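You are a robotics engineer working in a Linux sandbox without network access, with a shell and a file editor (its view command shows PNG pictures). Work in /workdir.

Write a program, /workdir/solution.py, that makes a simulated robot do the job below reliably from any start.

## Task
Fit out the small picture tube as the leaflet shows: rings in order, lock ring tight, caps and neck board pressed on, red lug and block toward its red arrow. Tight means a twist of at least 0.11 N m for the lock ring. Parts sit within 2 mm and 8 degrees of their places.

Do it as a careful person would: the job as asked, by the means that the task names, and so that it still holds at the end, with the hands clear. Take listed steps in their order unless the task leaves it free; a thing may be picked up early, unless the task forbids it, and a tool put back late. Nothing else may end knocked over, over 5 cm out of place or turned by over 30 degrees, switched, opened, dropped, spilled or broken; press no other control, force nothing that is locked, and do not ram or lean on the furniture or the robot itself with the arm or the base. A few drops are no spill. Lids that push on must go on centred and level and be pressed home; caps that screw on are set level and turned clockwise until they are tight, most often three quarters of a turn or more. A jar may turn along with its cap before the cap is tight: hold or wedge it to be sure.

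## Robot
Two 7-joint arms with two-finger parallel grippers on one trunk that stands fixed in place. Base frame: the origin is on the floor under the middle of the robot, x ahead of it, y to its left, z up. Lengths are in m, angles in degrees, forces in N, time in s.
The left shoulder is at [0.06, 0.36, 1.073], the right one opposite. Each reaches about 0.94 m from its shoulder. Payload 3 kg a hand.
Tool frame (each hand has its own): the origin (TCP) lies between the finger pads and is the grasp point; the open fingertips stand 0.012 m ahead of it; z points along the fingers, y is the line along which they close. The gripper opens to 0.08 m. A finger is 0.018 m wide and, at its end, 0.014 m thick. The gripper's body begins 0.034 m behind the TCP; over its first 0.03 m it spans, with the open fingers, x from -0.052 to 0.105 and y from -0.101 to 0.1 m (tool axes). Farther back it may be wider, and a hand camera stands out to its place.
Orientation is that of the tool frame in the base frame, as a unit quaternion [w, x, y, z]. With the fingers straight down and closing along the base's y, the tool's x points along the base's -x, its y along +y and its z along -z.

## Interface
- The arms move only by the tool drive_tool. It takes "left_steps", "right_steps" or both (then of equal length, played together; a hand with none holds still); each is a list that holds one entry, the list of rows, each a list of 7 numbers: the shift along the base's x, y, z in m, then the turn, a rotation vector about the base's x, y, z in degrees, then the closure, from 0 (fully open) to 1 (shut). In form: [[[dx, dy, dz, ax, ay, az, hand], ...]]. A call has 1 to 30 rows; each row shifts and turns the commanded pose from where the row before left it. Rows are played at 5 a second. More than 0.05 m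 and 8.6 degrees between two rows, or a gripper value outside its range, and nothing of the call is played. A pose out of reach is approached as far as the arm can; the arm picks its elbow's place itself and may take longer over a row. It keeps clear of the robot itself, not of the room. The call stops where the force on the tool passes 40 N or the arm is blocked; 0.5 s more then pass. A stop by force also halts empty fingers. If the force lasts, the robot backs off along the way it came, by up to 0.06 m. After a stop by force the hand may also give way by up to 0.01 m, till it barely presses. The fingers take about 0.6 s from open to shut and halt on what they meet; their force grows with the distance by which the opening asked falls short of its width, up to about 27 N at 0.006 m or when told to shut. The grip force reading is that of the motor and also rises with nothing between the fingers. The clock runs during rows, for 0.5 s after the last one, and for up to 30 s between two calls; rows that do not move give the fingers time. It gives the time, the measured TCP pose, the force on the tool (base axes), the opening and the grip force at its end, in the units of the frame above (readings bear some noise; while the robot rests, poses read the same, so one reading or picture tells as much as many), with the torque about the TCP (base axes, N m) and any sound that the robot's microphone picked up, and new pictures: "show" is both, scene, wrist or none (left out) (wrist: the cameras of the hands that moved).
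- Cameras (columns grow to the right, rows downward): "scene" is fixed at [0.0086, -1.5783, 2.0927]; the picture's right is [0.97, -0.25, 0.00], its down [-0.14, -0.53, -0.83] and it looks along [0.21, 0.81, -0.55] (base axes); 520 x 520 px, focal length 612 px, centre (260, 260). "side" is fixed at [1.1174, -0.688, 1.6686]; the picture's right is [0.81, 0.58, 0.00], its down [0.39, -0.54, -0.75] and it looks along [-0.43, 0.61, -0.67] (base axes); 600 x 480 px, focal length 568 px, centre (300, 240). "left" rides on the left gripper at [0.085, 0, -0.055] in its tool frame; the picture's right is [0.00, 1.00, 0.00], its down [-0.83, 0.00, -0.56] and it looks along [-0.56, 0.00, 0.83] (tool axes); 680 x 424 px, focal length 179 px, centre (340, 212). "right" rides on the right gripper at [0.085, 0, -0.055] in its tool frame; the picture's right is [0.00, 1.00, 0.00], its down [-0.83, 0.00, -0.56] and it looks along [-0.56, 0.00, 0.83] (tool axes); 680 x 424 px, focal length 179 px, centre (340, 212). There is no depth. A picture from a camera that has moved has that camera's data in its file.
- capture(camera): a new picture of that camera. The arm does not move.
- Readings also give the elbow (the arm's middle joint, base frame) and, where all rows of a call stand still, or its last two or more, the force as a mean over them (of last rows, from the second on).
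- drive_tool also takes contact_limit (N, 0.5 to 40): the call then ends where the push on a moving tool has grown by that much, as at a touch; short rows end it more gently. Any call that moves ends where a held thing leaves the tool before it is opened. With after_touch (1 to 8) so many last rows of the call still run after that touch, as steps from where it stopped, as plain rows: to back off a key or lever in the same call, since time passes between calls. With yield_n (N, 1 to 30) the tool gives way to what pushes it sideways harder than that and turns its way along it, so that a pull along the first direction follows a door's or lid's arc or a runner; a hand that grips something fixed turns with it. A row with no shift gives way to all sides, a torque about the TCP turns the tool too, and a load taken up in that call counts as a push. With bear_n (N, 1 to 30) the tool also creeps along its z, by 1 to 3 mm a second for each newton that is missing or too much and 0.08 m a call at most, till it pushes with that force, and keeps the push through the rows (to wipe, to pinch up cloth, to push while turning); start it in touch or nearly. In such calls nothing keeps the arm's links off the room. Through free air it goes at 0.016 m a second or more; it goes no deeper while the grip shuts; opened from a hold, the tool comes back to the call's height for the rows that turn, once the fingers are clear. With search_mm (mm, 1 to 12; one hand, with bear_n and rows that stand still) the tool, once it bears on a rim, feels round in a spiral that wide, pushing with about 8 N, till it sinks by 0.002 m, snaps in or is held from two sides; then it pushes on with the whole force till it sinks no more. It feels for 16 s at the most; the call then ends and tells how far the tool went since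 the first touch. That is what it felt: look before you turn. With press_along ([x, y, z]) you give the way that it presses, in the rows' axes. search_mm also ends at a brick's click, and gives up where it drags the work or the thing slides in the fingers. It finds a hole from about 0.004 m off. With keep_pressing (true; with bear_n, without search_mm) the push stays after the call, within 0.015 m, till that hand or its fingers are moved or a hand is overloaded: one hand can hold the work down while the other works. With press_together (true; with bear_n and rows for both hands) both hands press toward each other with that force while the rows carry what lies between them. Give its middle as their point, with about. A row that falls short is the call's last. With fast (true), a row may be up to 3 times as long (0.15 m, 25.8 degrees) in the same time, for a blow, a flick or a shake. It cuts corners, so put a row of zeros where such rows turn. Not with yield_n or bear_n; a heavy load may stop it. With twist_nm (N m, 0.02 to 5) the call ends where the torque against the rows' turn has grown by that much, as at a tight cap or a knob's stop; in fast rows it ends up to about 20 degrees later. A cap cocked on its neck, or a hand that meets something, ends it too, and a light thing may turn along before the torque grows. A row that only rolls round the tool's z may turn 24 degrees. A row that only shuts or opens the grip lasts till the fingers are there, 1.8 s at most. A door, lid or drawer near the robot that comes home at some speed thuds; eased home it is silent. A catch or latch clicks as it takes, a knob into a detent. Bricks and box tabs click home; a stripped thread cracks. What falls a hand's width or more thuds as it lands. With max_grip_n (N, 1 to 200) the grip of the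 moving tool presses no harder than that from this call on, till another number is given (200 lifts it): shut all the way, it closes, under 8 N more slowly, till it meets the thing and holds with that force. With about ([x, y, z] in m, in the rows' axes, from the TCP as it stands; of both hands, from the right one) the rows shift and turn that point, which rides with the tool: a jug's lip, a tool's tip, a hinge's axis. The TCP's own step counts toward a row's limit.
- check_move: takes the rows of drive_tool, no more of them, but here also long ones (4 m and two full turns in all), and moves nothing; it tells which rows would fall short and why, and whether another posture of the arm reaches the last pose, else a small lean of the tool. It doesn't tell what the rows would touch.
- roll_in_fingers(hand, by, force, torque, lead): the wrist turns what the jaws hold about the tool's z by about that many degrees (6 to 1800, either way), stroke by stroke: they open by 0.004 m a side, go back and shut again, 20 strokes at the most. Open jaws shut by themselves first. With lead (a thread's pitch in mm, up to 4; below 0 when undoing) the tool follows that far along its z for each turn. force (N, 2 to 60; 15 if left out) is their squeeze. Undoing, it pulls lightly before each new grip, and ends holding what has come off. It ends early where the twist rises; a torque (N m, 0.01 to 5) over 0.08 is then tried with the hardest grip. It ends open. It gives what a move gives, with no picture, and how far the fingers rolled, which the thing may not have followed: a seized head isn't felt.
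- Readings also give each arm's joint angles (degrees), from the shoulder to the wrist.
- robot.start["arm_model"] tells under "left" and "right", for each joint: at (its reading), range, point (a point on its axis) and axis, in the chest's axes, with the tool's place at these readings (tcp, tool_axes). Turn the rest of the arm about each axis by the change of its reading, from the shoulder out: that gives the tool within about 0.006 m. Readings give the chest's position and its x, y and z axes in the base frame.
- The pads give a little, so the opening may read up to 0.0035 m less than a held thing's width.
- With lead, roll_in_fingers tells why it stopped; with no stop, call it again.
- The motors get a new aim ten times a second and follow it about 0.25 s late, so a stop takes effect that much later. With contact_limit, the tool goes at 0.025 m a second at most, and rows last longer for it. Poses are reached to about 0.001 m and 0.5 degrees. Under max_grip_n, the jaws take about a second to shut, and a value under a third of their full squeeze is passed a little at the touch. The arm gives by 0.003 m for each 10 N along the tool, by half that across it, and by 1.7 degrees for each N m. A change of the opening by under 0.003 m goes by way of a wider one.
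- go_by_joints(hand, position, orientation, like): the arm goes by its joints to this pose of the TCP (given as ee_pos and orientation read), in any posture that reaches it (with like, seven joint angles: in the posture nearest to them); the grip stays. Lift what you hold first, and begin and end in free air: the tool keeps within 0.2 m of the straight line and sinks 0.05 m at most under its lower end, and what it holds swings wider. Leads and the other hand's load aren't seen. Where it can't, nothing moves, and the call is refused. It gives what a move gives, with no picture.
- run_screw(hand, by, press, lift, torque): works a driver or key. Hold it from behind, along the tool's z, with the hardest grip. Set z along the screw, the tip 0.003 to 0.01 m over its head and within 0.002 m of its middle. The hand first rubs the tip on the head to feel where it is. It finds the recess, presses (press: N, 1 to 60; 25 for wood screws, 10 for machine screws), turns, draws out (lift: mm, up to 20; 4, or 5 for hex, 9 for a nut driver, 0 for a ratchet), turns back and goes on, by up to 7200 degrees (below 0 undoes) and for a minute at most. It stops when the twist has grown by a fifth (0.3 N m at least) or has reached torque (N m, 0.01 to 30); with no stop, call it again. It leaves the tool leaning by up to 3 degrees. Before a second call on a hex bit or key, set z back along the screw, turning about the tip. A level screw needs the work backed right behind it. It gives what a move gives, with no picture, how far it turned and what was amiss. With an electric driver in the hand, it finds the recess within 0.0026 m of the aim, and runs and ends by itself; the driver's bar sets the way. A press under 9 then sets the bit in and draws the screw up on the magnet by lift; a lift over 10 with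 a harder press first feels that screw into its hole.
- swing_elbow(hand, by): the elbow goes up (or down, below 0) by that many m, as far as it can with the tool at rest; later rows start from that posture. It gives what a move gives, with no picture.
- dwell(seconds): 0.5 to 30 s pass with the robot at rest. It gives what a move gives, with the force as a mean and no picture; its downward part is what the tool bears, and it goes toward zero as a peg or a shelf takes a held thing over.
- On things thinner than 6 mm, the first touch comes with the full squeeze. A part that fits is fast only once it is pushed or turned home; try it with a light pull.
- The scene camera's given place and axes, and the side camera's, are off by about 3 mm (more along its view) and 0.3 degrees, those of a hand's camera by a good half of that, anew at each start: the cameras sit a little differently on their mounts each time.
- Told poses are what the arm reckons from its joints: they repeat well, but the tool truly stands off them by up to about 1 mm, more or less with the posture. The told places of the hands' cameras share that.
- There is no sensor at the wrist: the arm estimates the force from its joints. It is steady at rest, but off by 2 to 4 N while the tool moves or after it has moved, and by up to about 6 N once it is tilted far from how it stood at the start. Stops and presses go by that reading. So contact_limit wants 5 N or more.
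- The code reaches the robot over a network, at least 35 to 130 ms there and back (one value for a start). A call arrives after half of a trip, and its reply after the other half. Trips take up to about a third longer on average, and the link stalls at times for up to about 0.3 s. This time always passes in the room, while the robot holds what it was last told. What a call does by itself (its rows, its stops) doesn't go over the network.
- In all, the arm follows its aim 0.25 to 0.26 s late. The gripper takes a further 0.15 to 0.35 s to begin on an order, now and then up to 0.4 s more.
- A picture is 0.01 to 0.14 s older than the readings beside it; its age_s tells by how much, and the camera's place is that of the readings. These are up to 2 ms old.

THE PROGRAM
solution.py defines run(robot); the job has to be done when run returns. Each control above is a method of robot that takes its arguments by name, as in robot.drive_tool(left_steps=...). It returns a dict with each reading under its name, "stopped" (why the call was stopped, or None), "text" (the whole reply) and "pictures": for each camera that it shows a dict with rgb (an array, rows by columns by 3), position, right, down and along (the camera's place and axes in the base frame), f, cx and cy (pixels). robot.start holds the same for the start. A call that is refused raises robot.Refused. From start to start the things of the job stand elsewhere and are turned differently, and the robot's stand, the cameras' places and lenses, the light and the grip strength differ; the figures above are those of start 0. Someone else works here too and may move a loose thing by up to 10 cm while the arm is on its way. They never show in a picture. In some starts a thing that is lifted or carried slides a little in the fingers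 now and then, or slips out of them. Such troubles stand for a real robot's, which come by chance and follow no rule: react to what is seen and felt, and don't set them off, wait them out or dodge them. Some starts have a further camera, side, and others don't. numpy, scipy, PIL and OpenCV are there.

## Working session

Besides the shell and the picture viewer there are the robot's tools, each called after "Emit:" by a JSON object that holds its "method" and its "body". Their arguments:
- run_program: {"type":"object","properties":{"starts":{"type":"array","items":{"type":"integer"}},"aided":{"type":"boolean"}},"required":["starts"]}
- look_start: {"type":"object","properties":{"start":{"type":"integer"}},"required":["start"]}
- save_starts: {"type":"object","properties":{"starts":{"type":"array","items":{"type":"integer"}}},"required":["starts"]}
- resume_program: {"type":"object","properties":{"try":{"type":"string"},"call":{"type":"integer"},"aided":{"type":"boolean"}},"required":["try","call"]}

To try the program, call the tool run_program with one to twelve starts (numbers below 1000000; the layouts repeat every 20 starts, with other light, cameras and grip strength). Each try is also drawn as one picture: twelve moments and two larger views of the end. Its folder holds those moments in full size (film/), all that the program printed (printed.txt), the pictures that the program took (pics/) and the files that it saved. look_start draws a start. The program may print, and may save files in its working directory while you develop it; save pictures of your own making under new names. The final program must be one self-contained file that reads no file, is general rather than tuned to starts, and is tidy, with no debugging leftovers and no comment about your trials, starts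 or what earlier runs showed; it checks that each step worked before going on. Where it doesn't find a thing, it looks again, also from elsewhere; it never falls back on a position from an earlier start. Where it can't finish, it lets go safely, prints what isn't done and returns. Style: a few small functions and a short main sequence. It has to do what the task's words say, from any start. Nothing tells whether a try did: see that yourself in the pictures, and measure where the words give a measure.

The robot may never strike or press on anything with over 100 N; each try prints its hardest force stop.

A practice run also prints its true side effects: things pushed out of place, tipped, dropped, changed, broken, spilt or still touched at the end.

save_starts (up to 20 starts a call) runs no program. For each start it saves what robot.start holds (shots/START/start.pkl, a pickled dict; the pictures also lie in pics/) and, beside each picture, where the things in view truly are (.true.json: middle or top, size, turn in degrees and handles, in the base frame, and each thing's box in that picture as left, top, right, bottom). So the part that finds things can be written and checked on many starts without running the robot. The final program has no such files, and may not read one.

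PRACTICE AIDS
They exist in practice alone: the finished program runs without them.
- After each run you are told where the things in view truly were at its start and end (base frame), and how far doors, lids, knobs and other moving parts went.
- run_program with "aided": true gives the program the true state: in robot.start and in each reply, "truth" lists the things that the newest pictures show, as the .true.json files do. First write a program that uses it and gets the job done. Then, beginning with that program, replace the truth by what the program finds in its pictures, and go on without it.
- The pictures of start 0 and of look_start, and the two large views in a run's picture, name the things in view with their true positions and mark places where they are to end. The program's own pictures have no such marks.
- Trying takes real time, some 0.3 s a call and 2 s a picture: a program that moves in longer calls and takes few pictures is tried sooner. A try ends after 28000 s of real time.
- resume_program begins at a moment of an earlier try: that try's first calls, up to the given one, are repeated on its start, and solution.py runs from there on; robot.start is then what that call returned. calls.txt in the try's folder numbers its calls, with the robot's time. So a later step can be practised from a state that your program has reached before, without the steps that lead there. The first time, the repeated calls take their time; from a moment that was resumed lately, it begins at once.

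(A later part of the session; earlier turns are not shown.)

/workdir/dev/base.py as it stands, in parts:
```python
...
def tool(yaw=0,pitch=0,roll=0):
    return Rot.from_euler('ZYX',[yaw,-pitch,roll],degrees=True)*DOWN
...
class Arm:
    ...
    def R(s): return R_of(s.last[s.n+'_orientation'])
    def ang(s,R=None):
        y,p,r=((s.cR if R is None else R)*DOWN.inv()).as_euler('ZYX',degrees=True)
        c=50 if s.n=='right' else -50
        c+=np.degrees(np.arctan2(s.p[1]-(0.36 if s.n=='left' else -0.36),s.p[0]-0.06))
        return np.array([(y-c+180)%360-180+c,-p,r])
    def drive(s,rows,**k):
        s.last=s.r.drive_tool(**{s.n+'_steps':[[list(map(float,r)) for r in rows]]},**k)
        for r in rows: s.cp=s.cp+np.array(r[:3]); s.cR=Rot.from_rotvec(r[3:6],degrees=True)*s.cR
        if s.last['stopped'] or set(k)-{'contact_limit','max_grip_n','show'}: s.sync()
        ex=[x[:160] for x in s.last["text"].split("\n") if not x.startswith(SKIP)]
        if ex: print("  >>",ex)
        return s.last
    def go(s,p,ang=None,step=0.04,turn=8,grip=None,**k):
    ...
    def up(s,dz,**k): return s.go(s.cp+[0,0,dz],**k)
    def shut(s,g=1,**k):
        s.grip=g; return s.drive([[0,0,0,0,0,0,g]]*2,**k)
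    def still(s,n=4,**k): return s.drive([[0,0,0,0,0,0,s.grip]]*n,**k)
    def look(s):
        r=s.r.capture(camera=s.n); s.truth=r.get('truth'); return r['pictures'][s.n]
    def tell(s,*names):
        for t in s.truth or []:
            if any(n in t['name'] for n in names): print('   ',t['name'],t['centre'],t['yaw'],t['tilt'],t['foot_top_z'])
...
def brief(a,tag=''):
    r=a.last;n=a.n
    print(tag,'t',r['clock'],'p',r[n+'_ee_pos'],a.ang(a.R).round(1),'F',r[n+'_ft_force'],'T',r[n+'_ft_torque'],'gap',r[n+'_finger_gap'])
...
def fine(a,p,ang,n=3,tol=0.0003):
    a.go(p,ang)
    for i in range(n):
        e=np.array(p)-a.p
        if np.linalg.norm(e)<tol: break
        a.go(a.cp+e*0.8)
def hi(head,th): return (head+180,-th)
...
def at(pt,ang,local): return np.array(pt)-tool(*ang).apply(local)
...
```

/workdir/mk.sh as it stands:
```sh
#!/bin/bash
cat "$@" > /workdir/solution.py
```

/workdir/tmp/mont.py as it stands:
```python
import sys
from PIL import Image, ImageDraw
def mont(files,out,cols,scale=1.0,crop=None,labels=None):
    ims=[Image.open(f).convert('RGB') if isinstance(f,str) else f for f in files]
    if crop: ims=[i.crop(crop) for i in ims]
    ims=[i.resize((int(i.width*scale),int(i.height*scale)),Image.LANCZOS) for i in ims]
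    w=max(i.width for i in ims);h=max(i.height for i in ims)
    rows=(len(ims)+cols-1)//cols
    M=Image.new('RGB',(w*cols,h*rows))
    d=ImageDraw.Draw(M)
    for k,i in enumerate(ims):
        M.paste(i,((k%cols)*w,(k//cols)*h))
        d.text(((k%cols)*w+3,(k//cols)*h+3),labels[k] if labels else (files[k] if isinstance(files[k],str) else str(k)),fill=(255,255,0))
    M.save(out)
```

View /workdir/tmp/a.png

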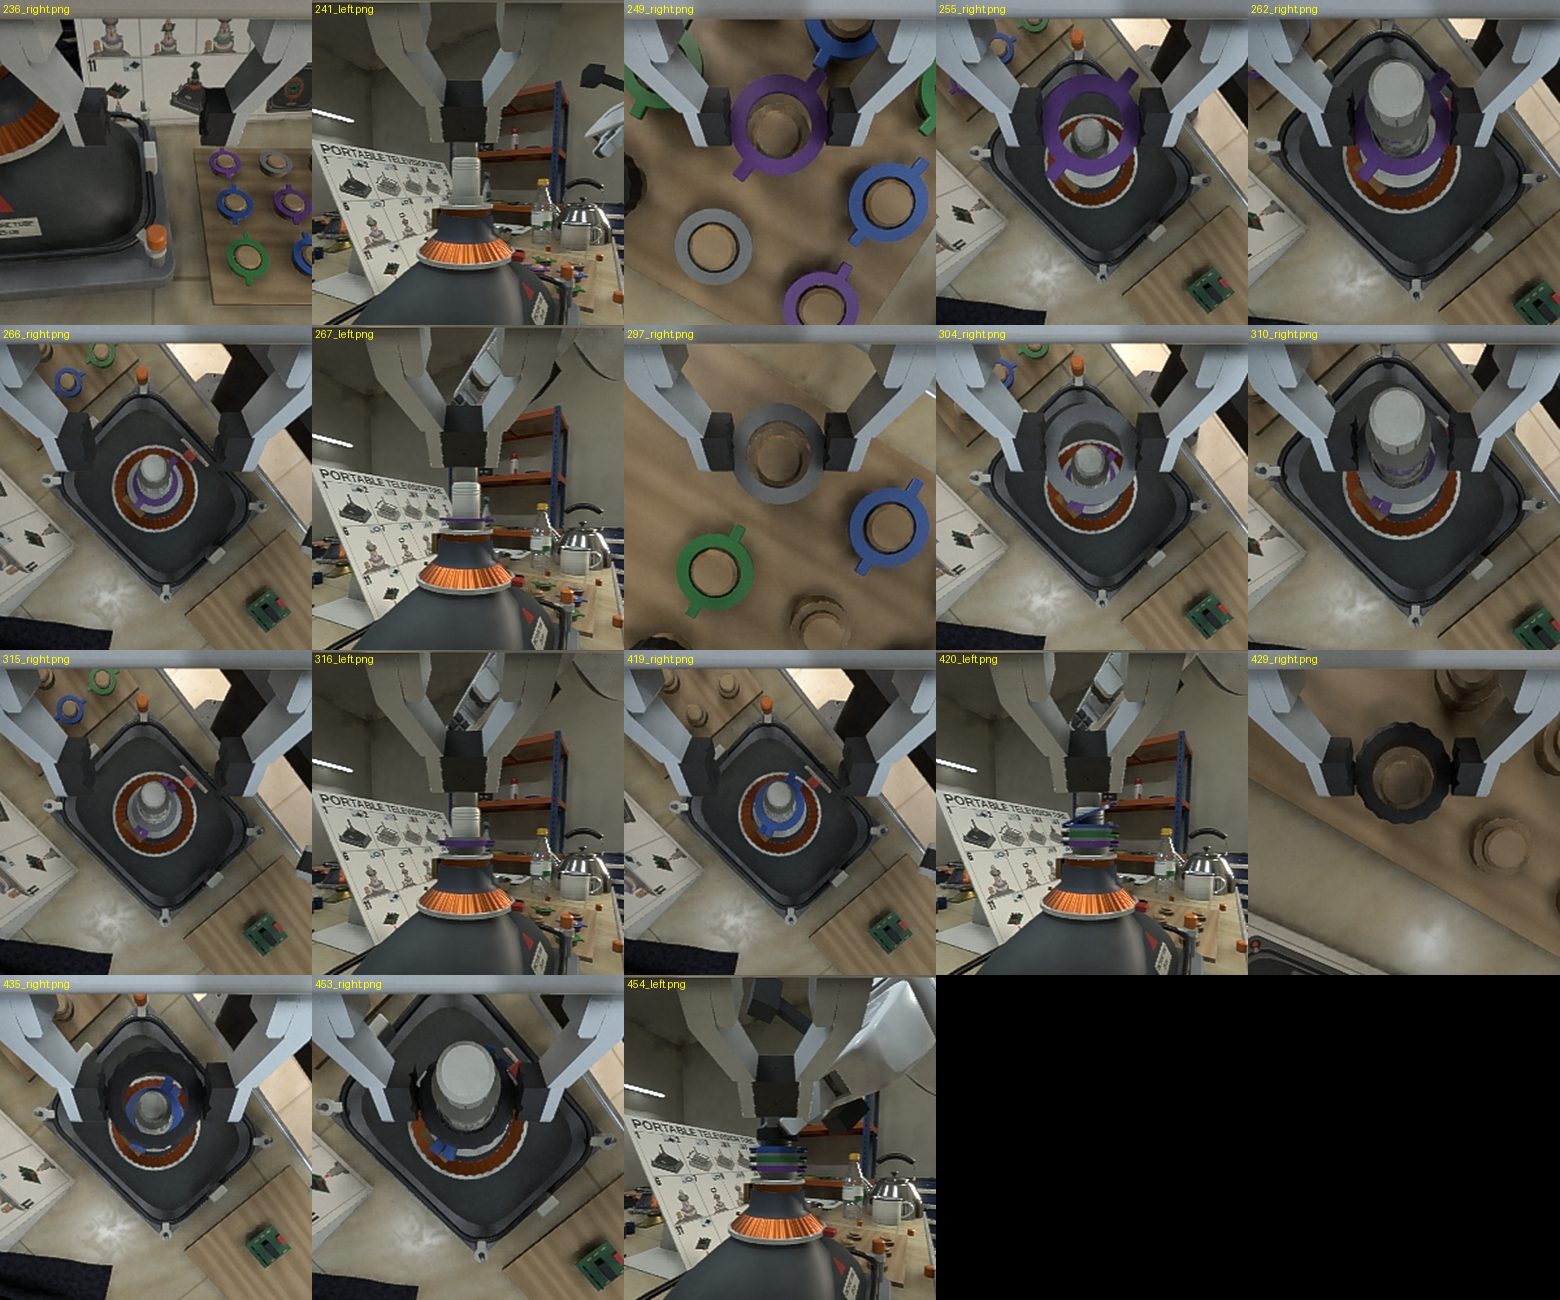

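```bash
cd /workdir; cat > dev/e7.py <<'E'
def run(robot):
    a=Arm(robot,'right'); l=Arm(robot,'left')
    T=np.array([0.5375,0.1345,0]); loc=np.array([-0.004,0,0.008])
    l.go([0.42,0.42,1.2],(-60,30))
    def arc(h0,h1,z0,z1,th=45,**k):
        n=int(np.ceil(abs(h1-h0)/6)); rows=[]; p=a.cp; R=a.cR
        for i in range(1,n+1):
            g=hi(h0+(h1-h0)*i/n,th); q=at(T+[0,0,z0+(z1-z0)*i/n],g,loc); S=tool(*g)
            rows.append(list(q-p)+list((S*R.inv()).as_rotvec(degrees=True))+[a.grip]); p=q;R=S
        return a.drive(rows,**k)
    def ringz(): return (a.p+a.R.apply(loc))[2]
    z=ringz()
    h=50
    for s in range(12):
        for j in range(3):
            z=ringz()
            arc(h,h-30,z-0.0015,z-0.0018); h-=30; a.still(3)
            brief(a,'s%d z %.4f'%(s,ringz()))
        a.look(); a.tell('lock','yoke')
        z=ringz()
        a.go(at(T+[0,0,z],hi(h,45),loc)); a.shut(0.3)
        arc(h,50,z+0.001,z+0.001); h=50
        fine(a,at(T+[0,0,z+0.0002],hi(h,45),loc),hi(h,45),1)
        a.shut(1)
E
./mk.sh dev/base.py dev/e7.py
```

```text
(no output)
```

Emit:
{"method": "resume_program", "body": {"try": "009_start2", "call": 405, "aided": true}}

```text
start 2: the program ran to its end; ended at 695 s after 157 calls; force stops 0; side effects: pt lock is still touched; picture: runs/010_start2/film.png
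truly, at the start (base frame, m): small picture tube middle [0.538, 0.134, 1.031], turned -85.0 degrees; degaussing coil middle [0.512, 0.463, 0.92], turned -88.0 degrees; small yoke middle [0.509, 0.505, 0.955], turned -88.0 degrees; magnet ring middle [0.53, -0.153, 0.919], turned -9.0 degrees; magnet ring middle [0.598, -0.085, 0.919], turned 0.0 degrees; spacer ring middle [0.462, -0.221, 0.919], turned -90.0 degrees; magnet ring middle [0.462, -0.085, 0.919], turned -9.0 degrees; magnet ring middle [0.53, -0.221, 0.919], turned 0.0 degrees; spacer ring middle [0.598, -0.153, 0.919], turned -90.0 degrees; magnet ring middle [0.53, -0.085, 0.919], turned -9.0 degrees; magnet ring middle [0.462, -0.153, 0.919], turned 0.0 degrees; push-on cap middle [0.403, -0.245, 0.908], turned -169.0 degrees; push-on cap middle [0.549, -0.372, 0.908], turned 142.0 degrees; push-on cap middle [0.415, -0.349, 0.908], turned -163.0 degrees; push-on cap middle [0.385, -0.113, 0.908], turned 41.0 degrees; lock ring middle [0.598, -0.221, 0.923], turned -90.0 degrees
truly, at the end (base frame, m): small picture tube middle [0.535, 0.134, 1.031], turned -85.0 degrees; degaussing coil middle [0.535, 0.134, 0.972], turned -85.0 degrees; small yoke middle [0.53, 0.134, 1.069], turned -92.0 degrees; magnet ring middle [0.535, 0.134, 1.081], turned 4.0 degrees; magnet ring middle [0.535, 0.134, 1.084], turned 22.0 degrees; spacer ring middle [0.535, 0.134, 1.087], turned -70.0 degrees; magnet ring middle [0.535, 0.134, 1.09], turned 12.0 degrees; magnet ring middle [0.535, 0.134, 1.093], turned 34.0 degrees; spacer ring middle [0.535, 0.134, 1.096], turned -59.0 degrees; magnet ring middle [0.535, 0.134, 1.099], turned 31.0 degrees; magnet ring middle [0.535, 0.134, 1.102], turned 39.0 degrees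; push-on cap middle [0.452, 0.007, 0.978], turned -165.0 degrees; push-on cap middle [0.549, -0.372, 0.908], turned 142.0 degrees; push-on cap middle [0.385, -0.113, 0.908], turned 41.0 degrees; lock ring middle [0.535, 0.134, 1.109], turned -26.0 degrees; small neck board middle [0.514, 0.403, 0.923], turned -88.0 degrees
l yoke [0.53, 0.134, 1.069] -92.0 0 [1.021, 1.117]
    lock ring [0.535, 0.134, 1.112] 64.0 0 [1.106, 1.118]
s7 z 1.1121 t 608.1 p [0.5349, 0.1318, 1.1206] [243.8 -45.5  -0.4] F [2.9, 5.6, 20.3] T [-0.07, -0.43, -0.24] gap 0.042
s7 z 1.1120 t 610.9 p [0.5344, 0.1322, 1.1205] [213.8 -45.5  -0.4] F [4.8, 2.1, 21.1] T [-0.06, -0.42, -0.18] gap 0.042
s7 z 1.1116 t 613.6 p [0.5341, 0.1335, 1.1201] [183.7 -45.2  -0.6] F [-0.2, -0.9, 20.5] T [-0.22, -0.21, 0.03] gap 0.042
    small yoke [0.53, 0.134, 1.069] -93.0 0 [1.021, 1.117]
    lock ring [0.535, 0.134, 1.111] -26.0 0 [1.106, 1.117]
s8 z 1.1097 t 625.8 p [0.5345, 0.1309, 1.1182] [244.  -45.5  -0.3] F [1.0, 3.9, 20.7] T [-0.21, -0.5, -0.38] gap 0.042
s8 z 1.1097 t 628.5 p [0.5335, 0.1319, 1.1182] [213.8 -45.4  -0.4] F [2.3, 2.3, 23.1] T [-0.02, -0.36, -0.24] gap 0.042
s8 z 1.1097 t 631.2 p [0.5335, 0.1331, 1.1182] [183.3 -45.2  -1. ] F [-0.7, 0.9, 20.0] T [-0.21, -0.11, -0.21] gap 0.042
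    small yoke [0.53, 0.134, 1.069] -93.0 0 [1.021, 1.117]
    lock ring [0.535, 0.134, 1.111] -116.0 0 [1.105, 1.116]
s9 z 1.1078 t 643.7 p [0.5348, 0.1316, 1.1163] [243.8 -45.7  -0.1] F [4.5, 5.4, 22.5] T [-0.08, -0.29, -0.3] gap 0.042
s9 z 1.1076 t 646.4 p [0.534, 0.1322, 1.1161] [213.8 -45.5  -0.4] F [1.4, 0.8, 22.1] T [-0.09, -0.41, -0.23] gap 0.042
s9 z 1.1077 t 649.1 p [0.5338, 0.133, 1.1162] [183.2 -45.2  -0.9] F [-0.8, 0.2, 20.9] T [-0.26, -0.22, -0.21] gap 0.042
    small yoke [0.53, 0.134, 1.069] -93.0 0 [1.021, 1.117]
    lock ring [0.535, 0.134, 1.11] 154.0 0 [1.105, 1.116]
s10 z 1.1063 t 662.1 p [0.5347, 0.1317, 1.1148] [243.8 -45.7  -0.1] F [3.9, 6.0, 23.8] T [-0.21, -0.39, -0.32] gap 0.042
s10 z 1.1062 t 664.9 p [0.5345, 0.1323, 1.1147] [214.  -45.6  -0.1] F [2.4, 1.5, 24.9] T [-0.19, -0.26, -0.2] gap 0.042
s10 z 1.1064 t 667.6 p [0.5339, 0.1331, 1.1149] [183.8 -45.4  -0.6] F [2.6, -0.2, 25.6] T [-0.46, -0.18, -0.23] gap 0.042
    small yoke [0.53, 0.134, 1.069] -93.0 0 [1.021, 1.117]
    lock ring [0.535, 0.134, 1.11] 64.0 0 [1.104, 1.116]
s11 z 1.1041 t 680.1 p [0.5348, 0.1314, 1.1125] [244.3 -45.9  -0.4] F [4.0, 5.9, 23.8] T [-0.09, -0.18, -0.34] gap 0.042
s11 z 1.1037 t 682.9 p [0.534, 0.132, 1.1121] [214.3 -45.7  -0.5] F [2.7, 0.7, 24.1] T [-0.19, -0.24, -0.22] gap 0.042
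s11 z 1.1037 t 685.6 p [0.5336, 0.133, 1.1122] [184.1 -45.5  -0.7] F [3.1, -1.0, 25.4] T [-0.29, -0.08, -0.19] gap 0.042
    small yoke [0.53, 0.134, 1.069] -93.0 0 [1.021, 1.117]
    lock ring [0.535, 0.134, 1.109] -26.0 0 [1.104, 1.115]
```

```bash
cd /workdir; head -32 runs/010*/printed.txt | cut -c1-170
```

```text
s0 z 1.1187 t 483.3 p [0.5356, 0.1327, 1.1272] [200.1 -45.3   0.3] F [5.3, 1.2, 18.7] T [-0.13, -0.33, -0.14] gap 0.0417
  >> ['right hand out of reach, approached as far as the arm can: row 4 (row 4: joint 1 at its end (1 is at the shoulder); short by 0.0 m and 6.0 degrees)']
s0 z 1.1183 t 485.9 p [0.5347, 0.1332, 1.1268] [184.2 -45.2   0.3] F [2.6, -1.2, 14.9] T [-0.33, -0.25, -0.02] gap 0.0417
  >> ['right hand out of reach, approached as far as the arm can: row 1 (row 1: joint 1 at its end (1 is at the shoulder); short by 0.0 m and 6.0 degrees)']
s0 z 1.1183 t 487.8 p [0.5346, 0.1332, 1.1268] [184.2 -45.2   0.3] F [2.9, -1.3, 15.2] T [-0.33, -0.25, -0.04] gap 0.0417
    small yoke [0.532, 0.134, 1.069] -87.0 0 [1.022, 1.117]
    lock ring [0.537, 0.134, 1.115] -116.0 0 [1.109, 1.121]
s1 z 1.1177 t 500.8 p [0.5355, 0.1312, 1.1262] [243.7 -45.4  -0.2] F [2.5, 2.5, 13.3] T [-0.19, -0.48, -0.25] gap 0.0417
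s1 z 1.1179 t 503.5 p [0.5345, 0.1319, 1.1264] [213.7 -45.6  -0.2] F [2.8, 0.2, 16.9] T [-0.29, -0.23, -0.17] gap 0.0417
s1 z 1.1180 t 506.2 p [0.5344, 0.1334, 1.1265] [183.6 -45.1  -0.2] F [0.7, -1.1, 16.9] T [-0.19, -0.34, -0.14] gap 0.0417
    small yoke [0.531, 0.134, 1.069] -90.0 0 [1.021, 1.117]
    lock ring [0.536, 0.134, 1.114] 153.0 0 [1.109, 1.12]
s2 z 1.1176 t 518.8 p [0.5354, 0.1316, 1.1261] [243.9 -45.5  -0.3] F [3.4, 5.3, 14.9] T [-0.17, -0.39, -0.29] gap 0.0417
s2 z 1.1176 t 521.5 p [0.5348, 0.1322, 1.1261] [213.5 -45.3  -0.2] F [3.4, 3.1, 18.3] T [-0.31, -0.15, -0.22] gap 0.0417
s2 z 1.1178 t 524.2 p [0.5346, 0.1335, 1.1263] [183.6 -45.   -0.4] F [3.1, -1.3, 17.5] T [-0.3, -0.35, -0.05] gap 0.0417
    small yoke [0.531, 0.134, 1.069] -91.0 0 [1.021, 1.117]
    lock ring [0.535, 0.134, 1.114] 62.0 0 [1.108, 1.12]
s3 z 1.1167 t 536.7 p [0.5352, 0.1315, 1.1252] [243.9 -45.4  -0.4] F [3.1, 4.4, 14.4] T [-0.04, -0.38, -0.32] gap 0.0417
s3 z 1.1167 t 539.4 p [0.5343, 0.132, 1.1252] [213.5 -45.6  -0.4] F [4.1, 0.8, 18.2] T [-0.12, -0.37, -0.08] gap 0.0417
s3 z 1.1169 t 542.2 p [0.5344, 0.1335, 1.1254] [183.8 -45.   -0.4] F [1.4, -0.3, 19.5] T [-0.36, -0.17, -0.36] gap 0.0417
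    small yoke [0.53, 0.134, 1.069] -92.0 0 [1.021, 1.117]
    lock ring [0.535, 0.134, 1.113] -27.0 0 [1.108, 1.119]
s4 z 1.1153 t 554.3 p [0.535, 0.1313, 1.1238] [243.7 -45.7  -0.4] F [2.6, 4.3, 17.1] T [-0.09, -0.31, -0.06] gap 0.042
s4 z 1.1156 t 557.0 p [0.5342, 0.1319, 1.1241] [213.8 -45.3  -0.3] F [3.5, 0.1, 19.4] T [0.0, -0.57, -0.19] gap 0.042
s4 z 1.1157 t 559.8 p [0.5342, 0.1335, 1.1242] [183.5 -45.2  -0.5] F [1.4, -1.6, 18.4] T [-0.23, -0.24, 0.0] gap 0.042
    small yoke [0.53, 0.134, 1.069] -93.0 0 [1.021, 1.117]
    lock ring [0.535, 0.134, 1.113] -117.0 0 [1.107, 1.118]
s5 z 1.1147 t 572.4 p [0.5348, 0.131, 1.1231] [243.5 -45.7  -0.4] F [3.6, 4.7, 16.9] T [-0.17, -0.43, -0.22] gap 0.042
s5 z 1.1146 t 575.1 p [0.534, 0.1322, 1.1231] [214.  -45.4  -0.3] F [1.9, 0.8, 17.9] T [-0.22, -0.19, -0.07] gap 0.042
s5 z 1.1144 t 577.8 p [0.5338, 0.1332, 1.1229] [183.8 -45.2  -0.6] F [0.3, -1.0, 17.3] T [-0.33, -0.41, -0.19] gap 0.042
    small yoke [0.53, 0.134, 1.069] -93.0 0 [1.021, 1.117]
    lock ring [0.535, 0.134, 1.112] 153.0 0 [1.107, 1.118]
```

```bash
cd /workdir; tail -1 runs/010*/calls.txt; ls -la --time-style=full-iso runs/ | tail -8; cat > dev/e8.py <<'E'
def run(robot):
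    a=Arm(robot,'right'); l=Arm(robot,'left')
    print(robot.start['right_joint angles'],robot.start['right_elbow'])
    T=np.array([0.535,0.134,0]); loc=np.array([-0.004,0,0.008])
    def arc(h0,h1,z0,z1,th=45,**k):
        n=int(np.ceil(abs(h1-h0)/6)); rows=[]; p=a.cp; R=a.cR
        for i in range(1,n+1):
            g=hi(h0+(h1-h0)*i/n,th); q=at(T+[0,0,z0+(z1-z0)*i/n],g,loc); S=tool(*g)
            rows.append(list(q-p)+list((S*R.inv()).as_rotvec(degrees=True))+[a.grip]); p=q;R=S
        return a.drive(rows,**k)
    def ringz(): return (a.p+a.R.apply(loc))[2]
    a.shut(0.3)
    h=a.ang()[0]-180; print(h)
    arc(h,100,1.113,1.113); h=100
    for s in range(3):
        fine(a,at(T+[0,0,1.1125],hi(h,45),loc),hi(h,45),1)
        a.shut(1); a.still(); brief(a,'shut')
        z=1.1125-0.008
        a.up(-0.008)
        for j in range(6):
            arc(h,h-15,z,z); h-=15; a.still(3)
            brief(a,'s%d z %.4f'%(s,ringz())); 
            if j%2: a.look(); a.tell('lock','yoke')
        print(a.last['right_joint angles'])
        a.up(0.008); a.shut(0.3)
        arc(h,100,1.113,1.113); h=100
E
./mk.sh dev/base.py dev/e8.py
```

```text
562 695.2 s drive_tool
drwxr-xr-x  4 agent agent 4096 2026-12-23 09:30:19.972580795 +0000 003_start2
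drwxr-xr-x  4 agent agent 4096 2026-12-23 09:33:05.356588701 +0000 004_start2
drwxr-xr-x  4 agent agent 4096 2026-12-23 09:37:30.444601374 +0000 005_start2
drwxr-xr-x  4 agent agent 4096 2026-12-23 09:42:33.344615855 +0000 006_start2
drwxr-xr-x  4 agent agent 4096 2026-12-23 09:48:22.924632567 +0000 007_start2
drwxr-xr-x  4 agent agent 4096 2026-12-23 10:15:38.536710759 +0000 008_start2
drwxr-xr-x  4 agent agent 4096 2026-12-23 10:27:42.672745378 +0000 009_start2
drwxr-xr-x  4 agent agent 4096 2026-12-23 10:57:13.628830040 +0000 010_start2
```

Emit:
{"method": "resume_program", "body": {"try": "010_start2", "call": 562, "aided": true}}

```text
start 2: the program ran to its end; ended at 781 s after 74 calls; force stops 0; side effects: none; picture: runs/011_start2/film.png
truly, at the start (base frame, m): small picture tube middle [0.538, 0.134, 1.031], turned -85.0 degrees; degaussing coil middle [0.512, 0.463, 0.92], turned -88.0 degrees; small yoke middle [0.509, 0.505, 0.955], turned -88.0 degrees; magnet ring middle [0.53, -0.153, 0.919], turned -9.0 degrees; magnet ring middle [0.598, -0.085, 0.919], turned 0.0 degrees; spacer ring middle [0.462, -0.221, 0.919], turned -90.0 degrees; magnet ring middle [0.462, -0.085, 0.919], turned -9.0 degrees; magnet ring middle [0.53, -0.221, 0.919], turned 0.0 degrees; spacer ring middle [0.598, -0.153, 0.919], turned -90.0 degrees; magnet ring middle [0.53, -0.085, 0.919], turned -9.0 degrees; magnet ring middle [0.462, -0.153, 0.919], turned 0.0 degrees; push-on cap middle [0.403, -0.245, 0.908], turned -169.0 degrees; push-on cap middle [0.549, -0.372, 0.908], turned 142.0 degrees; push-on cap middle [0.415, -0.349, 0.908], turned -163.0 degrees; push-on cap middle [0.385, -0.113, 0.908], turned 41.0 degrees; lock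 ring middle [0.598, -0.221, 0.923], turned -90.0 degrees
truly, at the end (base frame, m): small picture tube middle [0.532, 0.133, 1.031], turned -85.0 degrees; degaussing coil middle [0.532, 0.133, 0.972], turned -85.0 degrees; small yoke middle [0.536, 0.131, 1.069], turned 58.0 degrees; magnet ring middle [0.532, 0.133, 1.081], turned 155.0 degrees; magnet ring middle [0.532, 0.133, 1.084], turned 173.0 degrees; spacer ring middle [0.532, 0.133, 1.087], turned 81.0 degrees; magnet ring middle [0.532, 0.133, 1.09], turned 162.0 degrees; magnet ring middle [0.533, 0.133, 1.093], turned -177.0 degrees; spacer ring middle [0.532, 0.133, 1.096], turned 89.0 degrees; magnet ring middle [0.532, 0.133, 1.099], turned 178.0 degrees; magnet ring middle [0.532, 0.134, 1.102], turned -175.0 degrees; push-on cap middle [0.448, 0.006, 0.978], turned -165.0 degrees; push-on cap middle [0.549, -0.372, 0.908], turned 142.0 degrees; push-on cap middle [0.385, -0.113, 0.908], turned 41.0 degrees; lock ring middle [0.532, 0.134, 1.109], turned 63.0 degrees; small neck board middle [0.514, 0.403, 0.923], turned -88.0 degrees
 14.8] T [-0.17, -0.32, -0.2] gap 0.0405
    small yoke [0.532, 0.138, 1.069] -154.0 0 [1.021, 1.117]
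    lock ring [0.534, 0.134, 1.109] -146.0 0 [1.103, 1.115]
s1 z 1.1137 t 738.1 p [0.533, 0.1306, 1.1222] [241.8 -45.4  -0.4] F [7.9, 0.7, 16.5] T [-0.14, -0.48, -0.18] gap 0.0405
s1 z 1.1136 t 740.4 p [0.5324, 0.1309, 1.1221] [227.  -45.2  -0.4] F [8.1, -0.8, 16.9] T [-0.18, -0.32, -0.3] gap 0.0405
    small yoke [0.534, 0.139, 1.069] 177.0 0 [1.021, 1.117]
    lock ring [0.534, 0.134, 1.109] -176.0 0 [1.103, 1.115]
s1 z 1.1137 t 742.9 p [0.5319, 0.1317, 1.1222] [212.  -45.2  -0.5] F [7.7, -0.9, 18.5] T [-0.26, -0.33, -0.09] gap 0.0405
s1 z 1.1141 t 745.2 p [0.5313, 0.1324, 1.1226] [196.7 -45.2  -0.7] F [8.7, -1.6, 18.4] T [-0.02, -0.26, -0.16] gap 0.0405
    small yoke [0.537, 0.138, 1.069] 148.0 0 [1.021, 1.117]
    lock ring [0.534, 0.134, 1.109] 154.0 0 [1.103, 1.115]
[157.1, -52.4, -85.5, 110.8, -98.3, 68.5, -98.0]
  >> ['right hand out of reach, approached as far as the arm can: row 1 (row 1: joint 1, 2, 7 at its end (1 is at the shoulder); short by 0.001 m and 8.0 degrees)']
  >> ['right hand out of reach, approached as far as the arm can: row 1 (row 1: joint 1, 2, 7 at its end (1 is at the shoulder); short by 0.001 m and 8.0 degrees)']
shut t 759.2 p [0.534, 0.1309, 1.1224] [-73.4 -44.3  -0.8] F [1.8, 1.6, 0.6] T [-0.14, -0.18, -0.25] gap 0.0408
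s2 z 1.1136 t 762.3 p [0.5334, 0.1307, 1.1221] [272.2 -45.   -0.6] F [8.9, 2.3, 10.7] T [0.0, -0.27, -0.3] gap 0.0408
s2 z 1.1136 t 764.6 p [0.5326, 0.1307, 1.1221] [257.1 -45.1  -0.5] F [9.7, 3.6, 11.6] T [-0.23, -0.24, -0.1] gap 0.0408
    small yoke [0.537, 0.136, 1.069] 118.0 0 [1.021, 1.117]
    lock ring [0.533, 0.133, 1.109] 123.0 0 [1.103, 1.115]
s2 z 1.1134 t 767.1 p [0.532, 0.131, 1.1219] [242.3 -45.   -0.4] F [9.9, 1.2, 11.9] T [-0.2, -0.36, -0.12] gap 0.0408
s2 z 1.1134 t 769.4 p [0.5315, 0.1311, 1.1219] [227.  -44.8  -0.5] F [10.0, 2.1, 13.0] T [-0.28, -0.15, -0.17] gap 0.0408
    small yoke [0.538, 0.133, 1.069] 88.0 0 [1.021, 1.117]
    lock ring [0.532, 0.133, 1.109] 93.0 0 [1.103, 1.115]
s2 z 1.1134 t 771.9 p [0.531, 0.1315, 1.1219] [211.8 -45.   -0.7] F [10.0, 0.8, 13.0] T [-0.16, -0.29, -0.3] gap 0.0408
s2 z 1.1138 t 774.2 p [0.5306, 0.1322, 1.1223] [196.7 -44.8  -0.8] F [10.5, -0.1, 14.8] T [-0.24, -0.32, -0.13] gap 0.0408
    small yoke [0.537, 0.131, 1.069] 58.0 0 [1.021, 1.117]
    lock ring [0.532, 0.133, 1.109] 63.0 0 [1.103, 1.115]
[157.1, -52.2, -85.5, 110.8, -97.7, 68.4, -98.1]
```

```bash
cd /workdir; head -22 runs/011*/printed.txt | cut -c1-170
```

```text
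[152.9, -83.5, -78.8, 105.0, -67.5, 56.0, -198.2] [0.3749, -0.4301, 1.1249]
94.23701558759603
  >> ['right hand out of reach, approached as far as the arm can: row 2 (row 2: joint 2, 7 at its end (1 is at the shoulder); short by 0.001 m and 8.0 degrees)']
  >> ['right hand out of reach, approached as far as the arm can: row 1 (row 1: joint 2, 7 at its end (1 is at the shoulder); short by 0.001 m and 8.0 degrees)']
shut t 702.9 p [0.5354, 0.1315, 1.1213] [-73.9 -44.8  -0.6] F [0.2, -1.1, 0.9] T [-0.3, -0.32, -0.21] gap 0.0408
s0 z 1.1124 t 706.0 p [0.5349, 0.131, 1.1209] [271.8 -45.5   0.1] F [6.1, 3.2, 12.4] T [-0.2, -0.24, -0.16] gap 0.0408
s0 z 1.1126 t 708.5 p [0.5342, 0.131, 1.1211] [256.7 -45.2  -0.1] F [6.6, 2.0, 13.2] T [-0.13, -0.31, -0.19] gap 0.0408
    small yoke [0.53, 0.134, 1.069] -93.0 0 [1.021, 1.117]
    lock ring [0.534, 0.134, 1.109] -56.0 0 [1.103, 1.115]
s0 z 1.1123 t 711.0 p [0.5337, 0.1311, 1.1208] [242.  -45.4   0.1] F [7.6, 0.2, 14.6] T [-0.12, -0.1, -0.23] gap 0.0408
s0 z 1.1125 t 713.3 p [0.5332, 0.1315, 1.121] [226.9 -45.2  -0.1] F [7.9, -0.6, 14.5] T [-0.29, -0.4, -0.26] gap 0.0408
    small yoke [0.53, 0.134, 1.069] -97.0 0 [1.022, 1.117]
    lock ring [0.534, 0.134, 1.109] -86.0 0 [1.104, 1.115]
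s0 z 1.1127 t 715.7 p [0.5329, 0.1321, 1.1212] [211.7 -45.2  -0.3] F [7.8, -1.2, 15.8] T [-0.18, -0.4, -0.19] gap 0.0408
s0 z 1.1125 t 718.0 p [0.5326, 0.1327, 1.121] [196.9 -45.   -0.3] F [6.6, -0.1, 17.2] T [-0.18, -0.3, -0.32] gap 0.0408
    small yoke [0.53, 0.137, 1.069] -125.0 0 [1.021, 1.117]
    lock ring [0.534, 0.134, 1.109] -116.0 0 [1.103, 1.115]
[157.5, -52.7, -85.7, 110.5, -98.5, 68.9, -98.2]
  >> ['right hand out of reach, approached as far as the arm can: row 1 (row 1: joint 2, 7 at its end (1 is at the shoulder); short by 0.001 m and 8.0 degrees)']
  >> ['right hand out of reach, approached as far as the arm can: row 1 (row 1: joint 2, 7 at its end (1 is at the shoulder); short by 0.001 m and 8.0 degrees)']
shut t 730.2 p [0.5352, 0.1312, 1.1223] [-73.9 -44.3  -1. ] F [-0.6, -1.8, 0.6] T [-0.09, -0.49, -0.26] gap 0.0405
s1 z 1.1135 t 733.3 p [0.5345, 0.1305, 1.122] [272.1 -45.1  -0.6] F [7.2, 0.8, 15.7] T [-0.05, -0.28, -0.11] gap 0.0405
```

```bash
cd /workdir; ls; ls dev tmp runs; cat dev/base.py; cat tmp/tools.py; cat tmp/show.py
```

```text
dev
mk.sh
pics
runs
shots
solution.py
start0
tmp
dev:
base.py
e1.py
e2.py
e3.py
e4.py
e5.py
e6.py
e7.py
e8.py

runs:
002_start1
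003_start2
004_start2
005_start2
006_start2
007_start2
008_start2
009_start2
010_start2
011_start2

tmp:
a.png
b.png
mont.py
show.py
tools.py
import numpy as np, cv2, pickle, time
from scipy.spatial.transform import Rotation as Rot
from PIL import Image
np.set_printoptions(precision=4,suppress=True,linewidth=200)
def R_of(q): return Rot.from_quat([q[1],q[2],q[3],q[0]])
DOWN = R_of([0,0,1,0])
def tool(yaw=0,pitch=0,roll=0):
    return Rot.from_euler('ZYX',[yaw,-pitch,roll],degrees=True)*DOWN
def rz(a): return Rot.from_euler('z',a,degrees=True)
CAM=np.array([0.085,0,-0.055])
class Arm:
    def __init__(s,robot,name):
        s.r=robot; s.n=name; s.last=robot.start; s.grip=0.0 if robot.start[name+'_finger_gap']>0.079 else 1.0
        s.sync()
    def sync(s): s.cp=s.p; s.cR=s.R
    @property
    def p(s): return np.array(s.last[s.n+'_ee_pos'])
    @property
    def R(s): return R_of(s.last[s.n+'_orientation'])
    def ang(s,R=None):
        y,p,r=((s.cR if R is None else R)*DOWN.inv()).as_euler('ZYX',degrees=True)
        c=50 if s.n=='right' else -50
        c+=np.degrees(np.arctan2(s.p[1]-(0.36 if s.n=='left' else -0.36),s.p[0]-0.06))
        return np.array([(y-c+180)%360-180+c,-p,r])
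    def drive(s,rows,**k):
        s.last=s.r.drive_tool(**{s.n+'_steps':[[list(map(float,r)) for r in rows]]},**k)
        for r in rows: s.cp=s.cp+np.array(r[:3]); s.cR=Rot.from_rotvec(r[3:6],degrees=True)*s.cR
        if s.last['stopped'] or set(k)-{'contact_limit','max_grip_n','show'}: s.sync()
        ex=[x[:160] for x in s.last["text"].split("\n") if not x.startswith(SKIP)]
        if ex: print("  >>",ex)
        return s.last
    def go(s,p,ang=None,step=0.04,turn=8,grip=None,**k):
        if grip is not None: s.grip=grip
        a0=s.ang(); a1=a0 if ang is None else np.array(list(ang)+[0]*(3-len(ang)),float)
        p=np.array(p,float); d=p-s.cp
        n=max(1,int(np.ceil(max(np.linalg.norm(d)/step,np.linalg.norm(a1-a0)/turn))))
        Rs=[s.cR]+[tool(*(a0+(a1-a0)*(i+1)/n)) for i in range(n)]
        rows=[list(d/n)+list((Rs[i+1]*Rs[i].inv()).as_rotvec(degrees=True))+[s.grip] for i in range(n)]
        while rows:
            r=s.drive(rows[:30],**k); rows=rows[30:]
            if r['stopped']: break
        return r
    def up(s,dz,**k): return s.go(s.cp+[0,0,dz],**k)
    def shut(s,g=1,**k):
        s.grip=g; return s.drive([[0,0,0,0,0,0,g]]*2,**k)
    def still(s,n=4,**k): return s.drive([[0,0,0,0,0,0,s.grip]]*n,**k)
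    def look(s):
        r=s.r.capture(camera=s.n); s.truth=r.get('truth'); return r['pictures'][s.n]
    def tell(s,*names):
        for t in s.truth or []:
            if any(n in t['name'] for n in names): print('   ',t['name'],t['centre'],t['yaw'],t['tilt'],t['foot_top_z'])
SKIP=('clock','left_','right_','chest','left joints','right joints')
def brief(a,tag=''):
    r=a.last;n=a.n
    print(tag,'t',r['clock'],'p',r[n+'_ee_pos'],a.ang(a.R).round(1),'F',r[n+'_ft_force'],'T',r[n+'_ft_torque'],'gap',r[n+'_finger_gap'])
def view(a,tgt,dist,yaw,pitch):
    R=tool(yaw,pitch)
    d=R.apply([-0.70,0,0.714])
    c=np.array(tgt)-d*dist
    a.go(c-R.apply(CAM),(yaw,pitch))
    return a.look()
def fine(a,p,ang,n=3,tol=0.0003):
    a.go(p,ang)
    for i in range(n):
        e=np.array(p)-a.p
        if np.linalg.norm(e)<tol: break
        a.go(a.cp+e*0.8)
def hi(head,th): return (head+180,-th)
def hiL(head,th): return (head-180,-th)
def at(pt,ang,local): return np.array(pt)-tool(*ang).apply(local)
def ramp(a,n,dz,fmax=30):
    for i in range(n):
        a.drive([[0,0,-dz,0,0,0,a.grip]]+[[0,0,0,0,0,0,a.grip]]*2)
        r=a.last
        print('   z %.4f cmd %.4f'%(a.p[2],a.cp[2]),r[a.n+'_ft_force'])
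        if r[a.n+'_ft_force'][2]>fmax: break
import json, numpy as np, cv2, glob
from PIL import Image, ImageDraw
def load(f):
    c=json.load(open(f[:-4]+'.json'))
    for k in ('position','right','down','along'): c[k]=np.array(c[k])
    c['rgb']=np.array(Image.open(f).convert('RGB'))
    return c
def proj(c,P):
    d=np.asarray(P)-c['position']; z=d@c['along']
    return np.stack([c['cx']+c['f']*(d@c['right'])/z, c['cy']+c['f']*(d@c['down'])/z],-1)
def rect(c,o,u,v,ur,vr,s=4,tick=10,gain=1.0,off=0.5):
    """plane o+u*a+v*b, a,b in mm; v is up"""
    a=np.arange(ur[0],ur[1],1/s); b=np.arange(vr[1],vr[0],-1/s)
    P=np.array(o)+a[None,:,None]*np.array(u)/1000+b[:,None,None]*np.array(v)/1000
    q=(proj(c,P)-off).astype(np.float32)
    im=cv2.remap(c['rgb'],q[...,0],q[...,1],cv2.INTER_CUBIC)
    im=Image.fromarray(np.clip(im*gain,0,255).astype(np.uint8)); d=ImageDraw.Draw(im,'RGBA')
    for t in range(int(np.ceil(ur[0]/tick))*tick,int(ur[1]),tick):
        x=(t-ur[0])*s; d.line([x,0,x,im.height],fill=(0,255,255,60)); d.text((x+1,im.height-11),str(t),fill=(255,255,0))
    for t in range(int(np.ceil(vr[0]/tick))*tick,int(vr[1]),tick):
        y=(vr[1]-t)*s; d.line([0,y,im.width,y],fill=(0,255,255,60)); d.text((0,y-10),str(t),fill=(255,255,0))
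    return im
def side(c,xy,ur,vr,**k):
    d=np.array(xy)-c['position'][:2]; d/=np.linalg.norm(d)
    return rect(c,[xy[0],xy[1],0],[d[1],-d[0],0],[0,0,1],ur,vr,**k)
def top(c,xyz,yaw,ur,vr,**k):
    a=np.radians(yaw)
    return rect(c,xyz,[np.cos(a),np.sin(a),0],[-np.sin(a),np.cos(a),0],ur,vr,**k)
def row(ims,out,cols=None):
    cols=cols or len(ims)
    rows=[ims[i:i+cols] for i in range(0,len(ims),cols)]
    M=Image.new('RGB',(max(sum(i.width for i in r) for r in rows),sum(max(i.height for i in r) for r in rows))); y=0
    for r in rows:
        x=0
        for i in r: M.paste(i,(x,y)); x+=i.width
        y+=max(i.height for i in r)
    M.save(out)
import sys,glob; sys.path.insert(0,'/workdir/tmp')
from mont import mont
from PIL import Image
# show.py run [idx list or slice] [cols] [scale] [crop]
run=glob.glob(f'/workdir/runs/{int(sys.argv[1]):03d}_*')[0]
fs=[f for f in sorted(glob.glob(run+'/pics/*.png'),key=lambda f:(int(f.split('/')[-1].split('_')[0]),f)) if not f.split('/')[-1].startswith('000')]
sel=sys.argv[2] if len(sys.argv)>2 else ':'
if ':' in sel: fs=eval(f'fs[{sel}]')
else: fs=[f for f in fs if int(f.split('/')[-1].split('_')[0]) in eval('['+sel+']')]
cols=int(sys.argv[3]) if len(sys.argv)>3 else 3
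sc=float(sys.argv[4]) if len(sys.argv)>4 else 1
crop=eval(sys.argv[5]) if len(sys.argv)>5 else (120,50,560,424)
mont([Image.open(f).rotate(180 if 'left' in f or 'right' in f else 0) for f in fs],'/workdir/tmp/a.png',cols,sc,crop,labels=[f.split('/')[-1] for f in fs])
print(len(fs))
```

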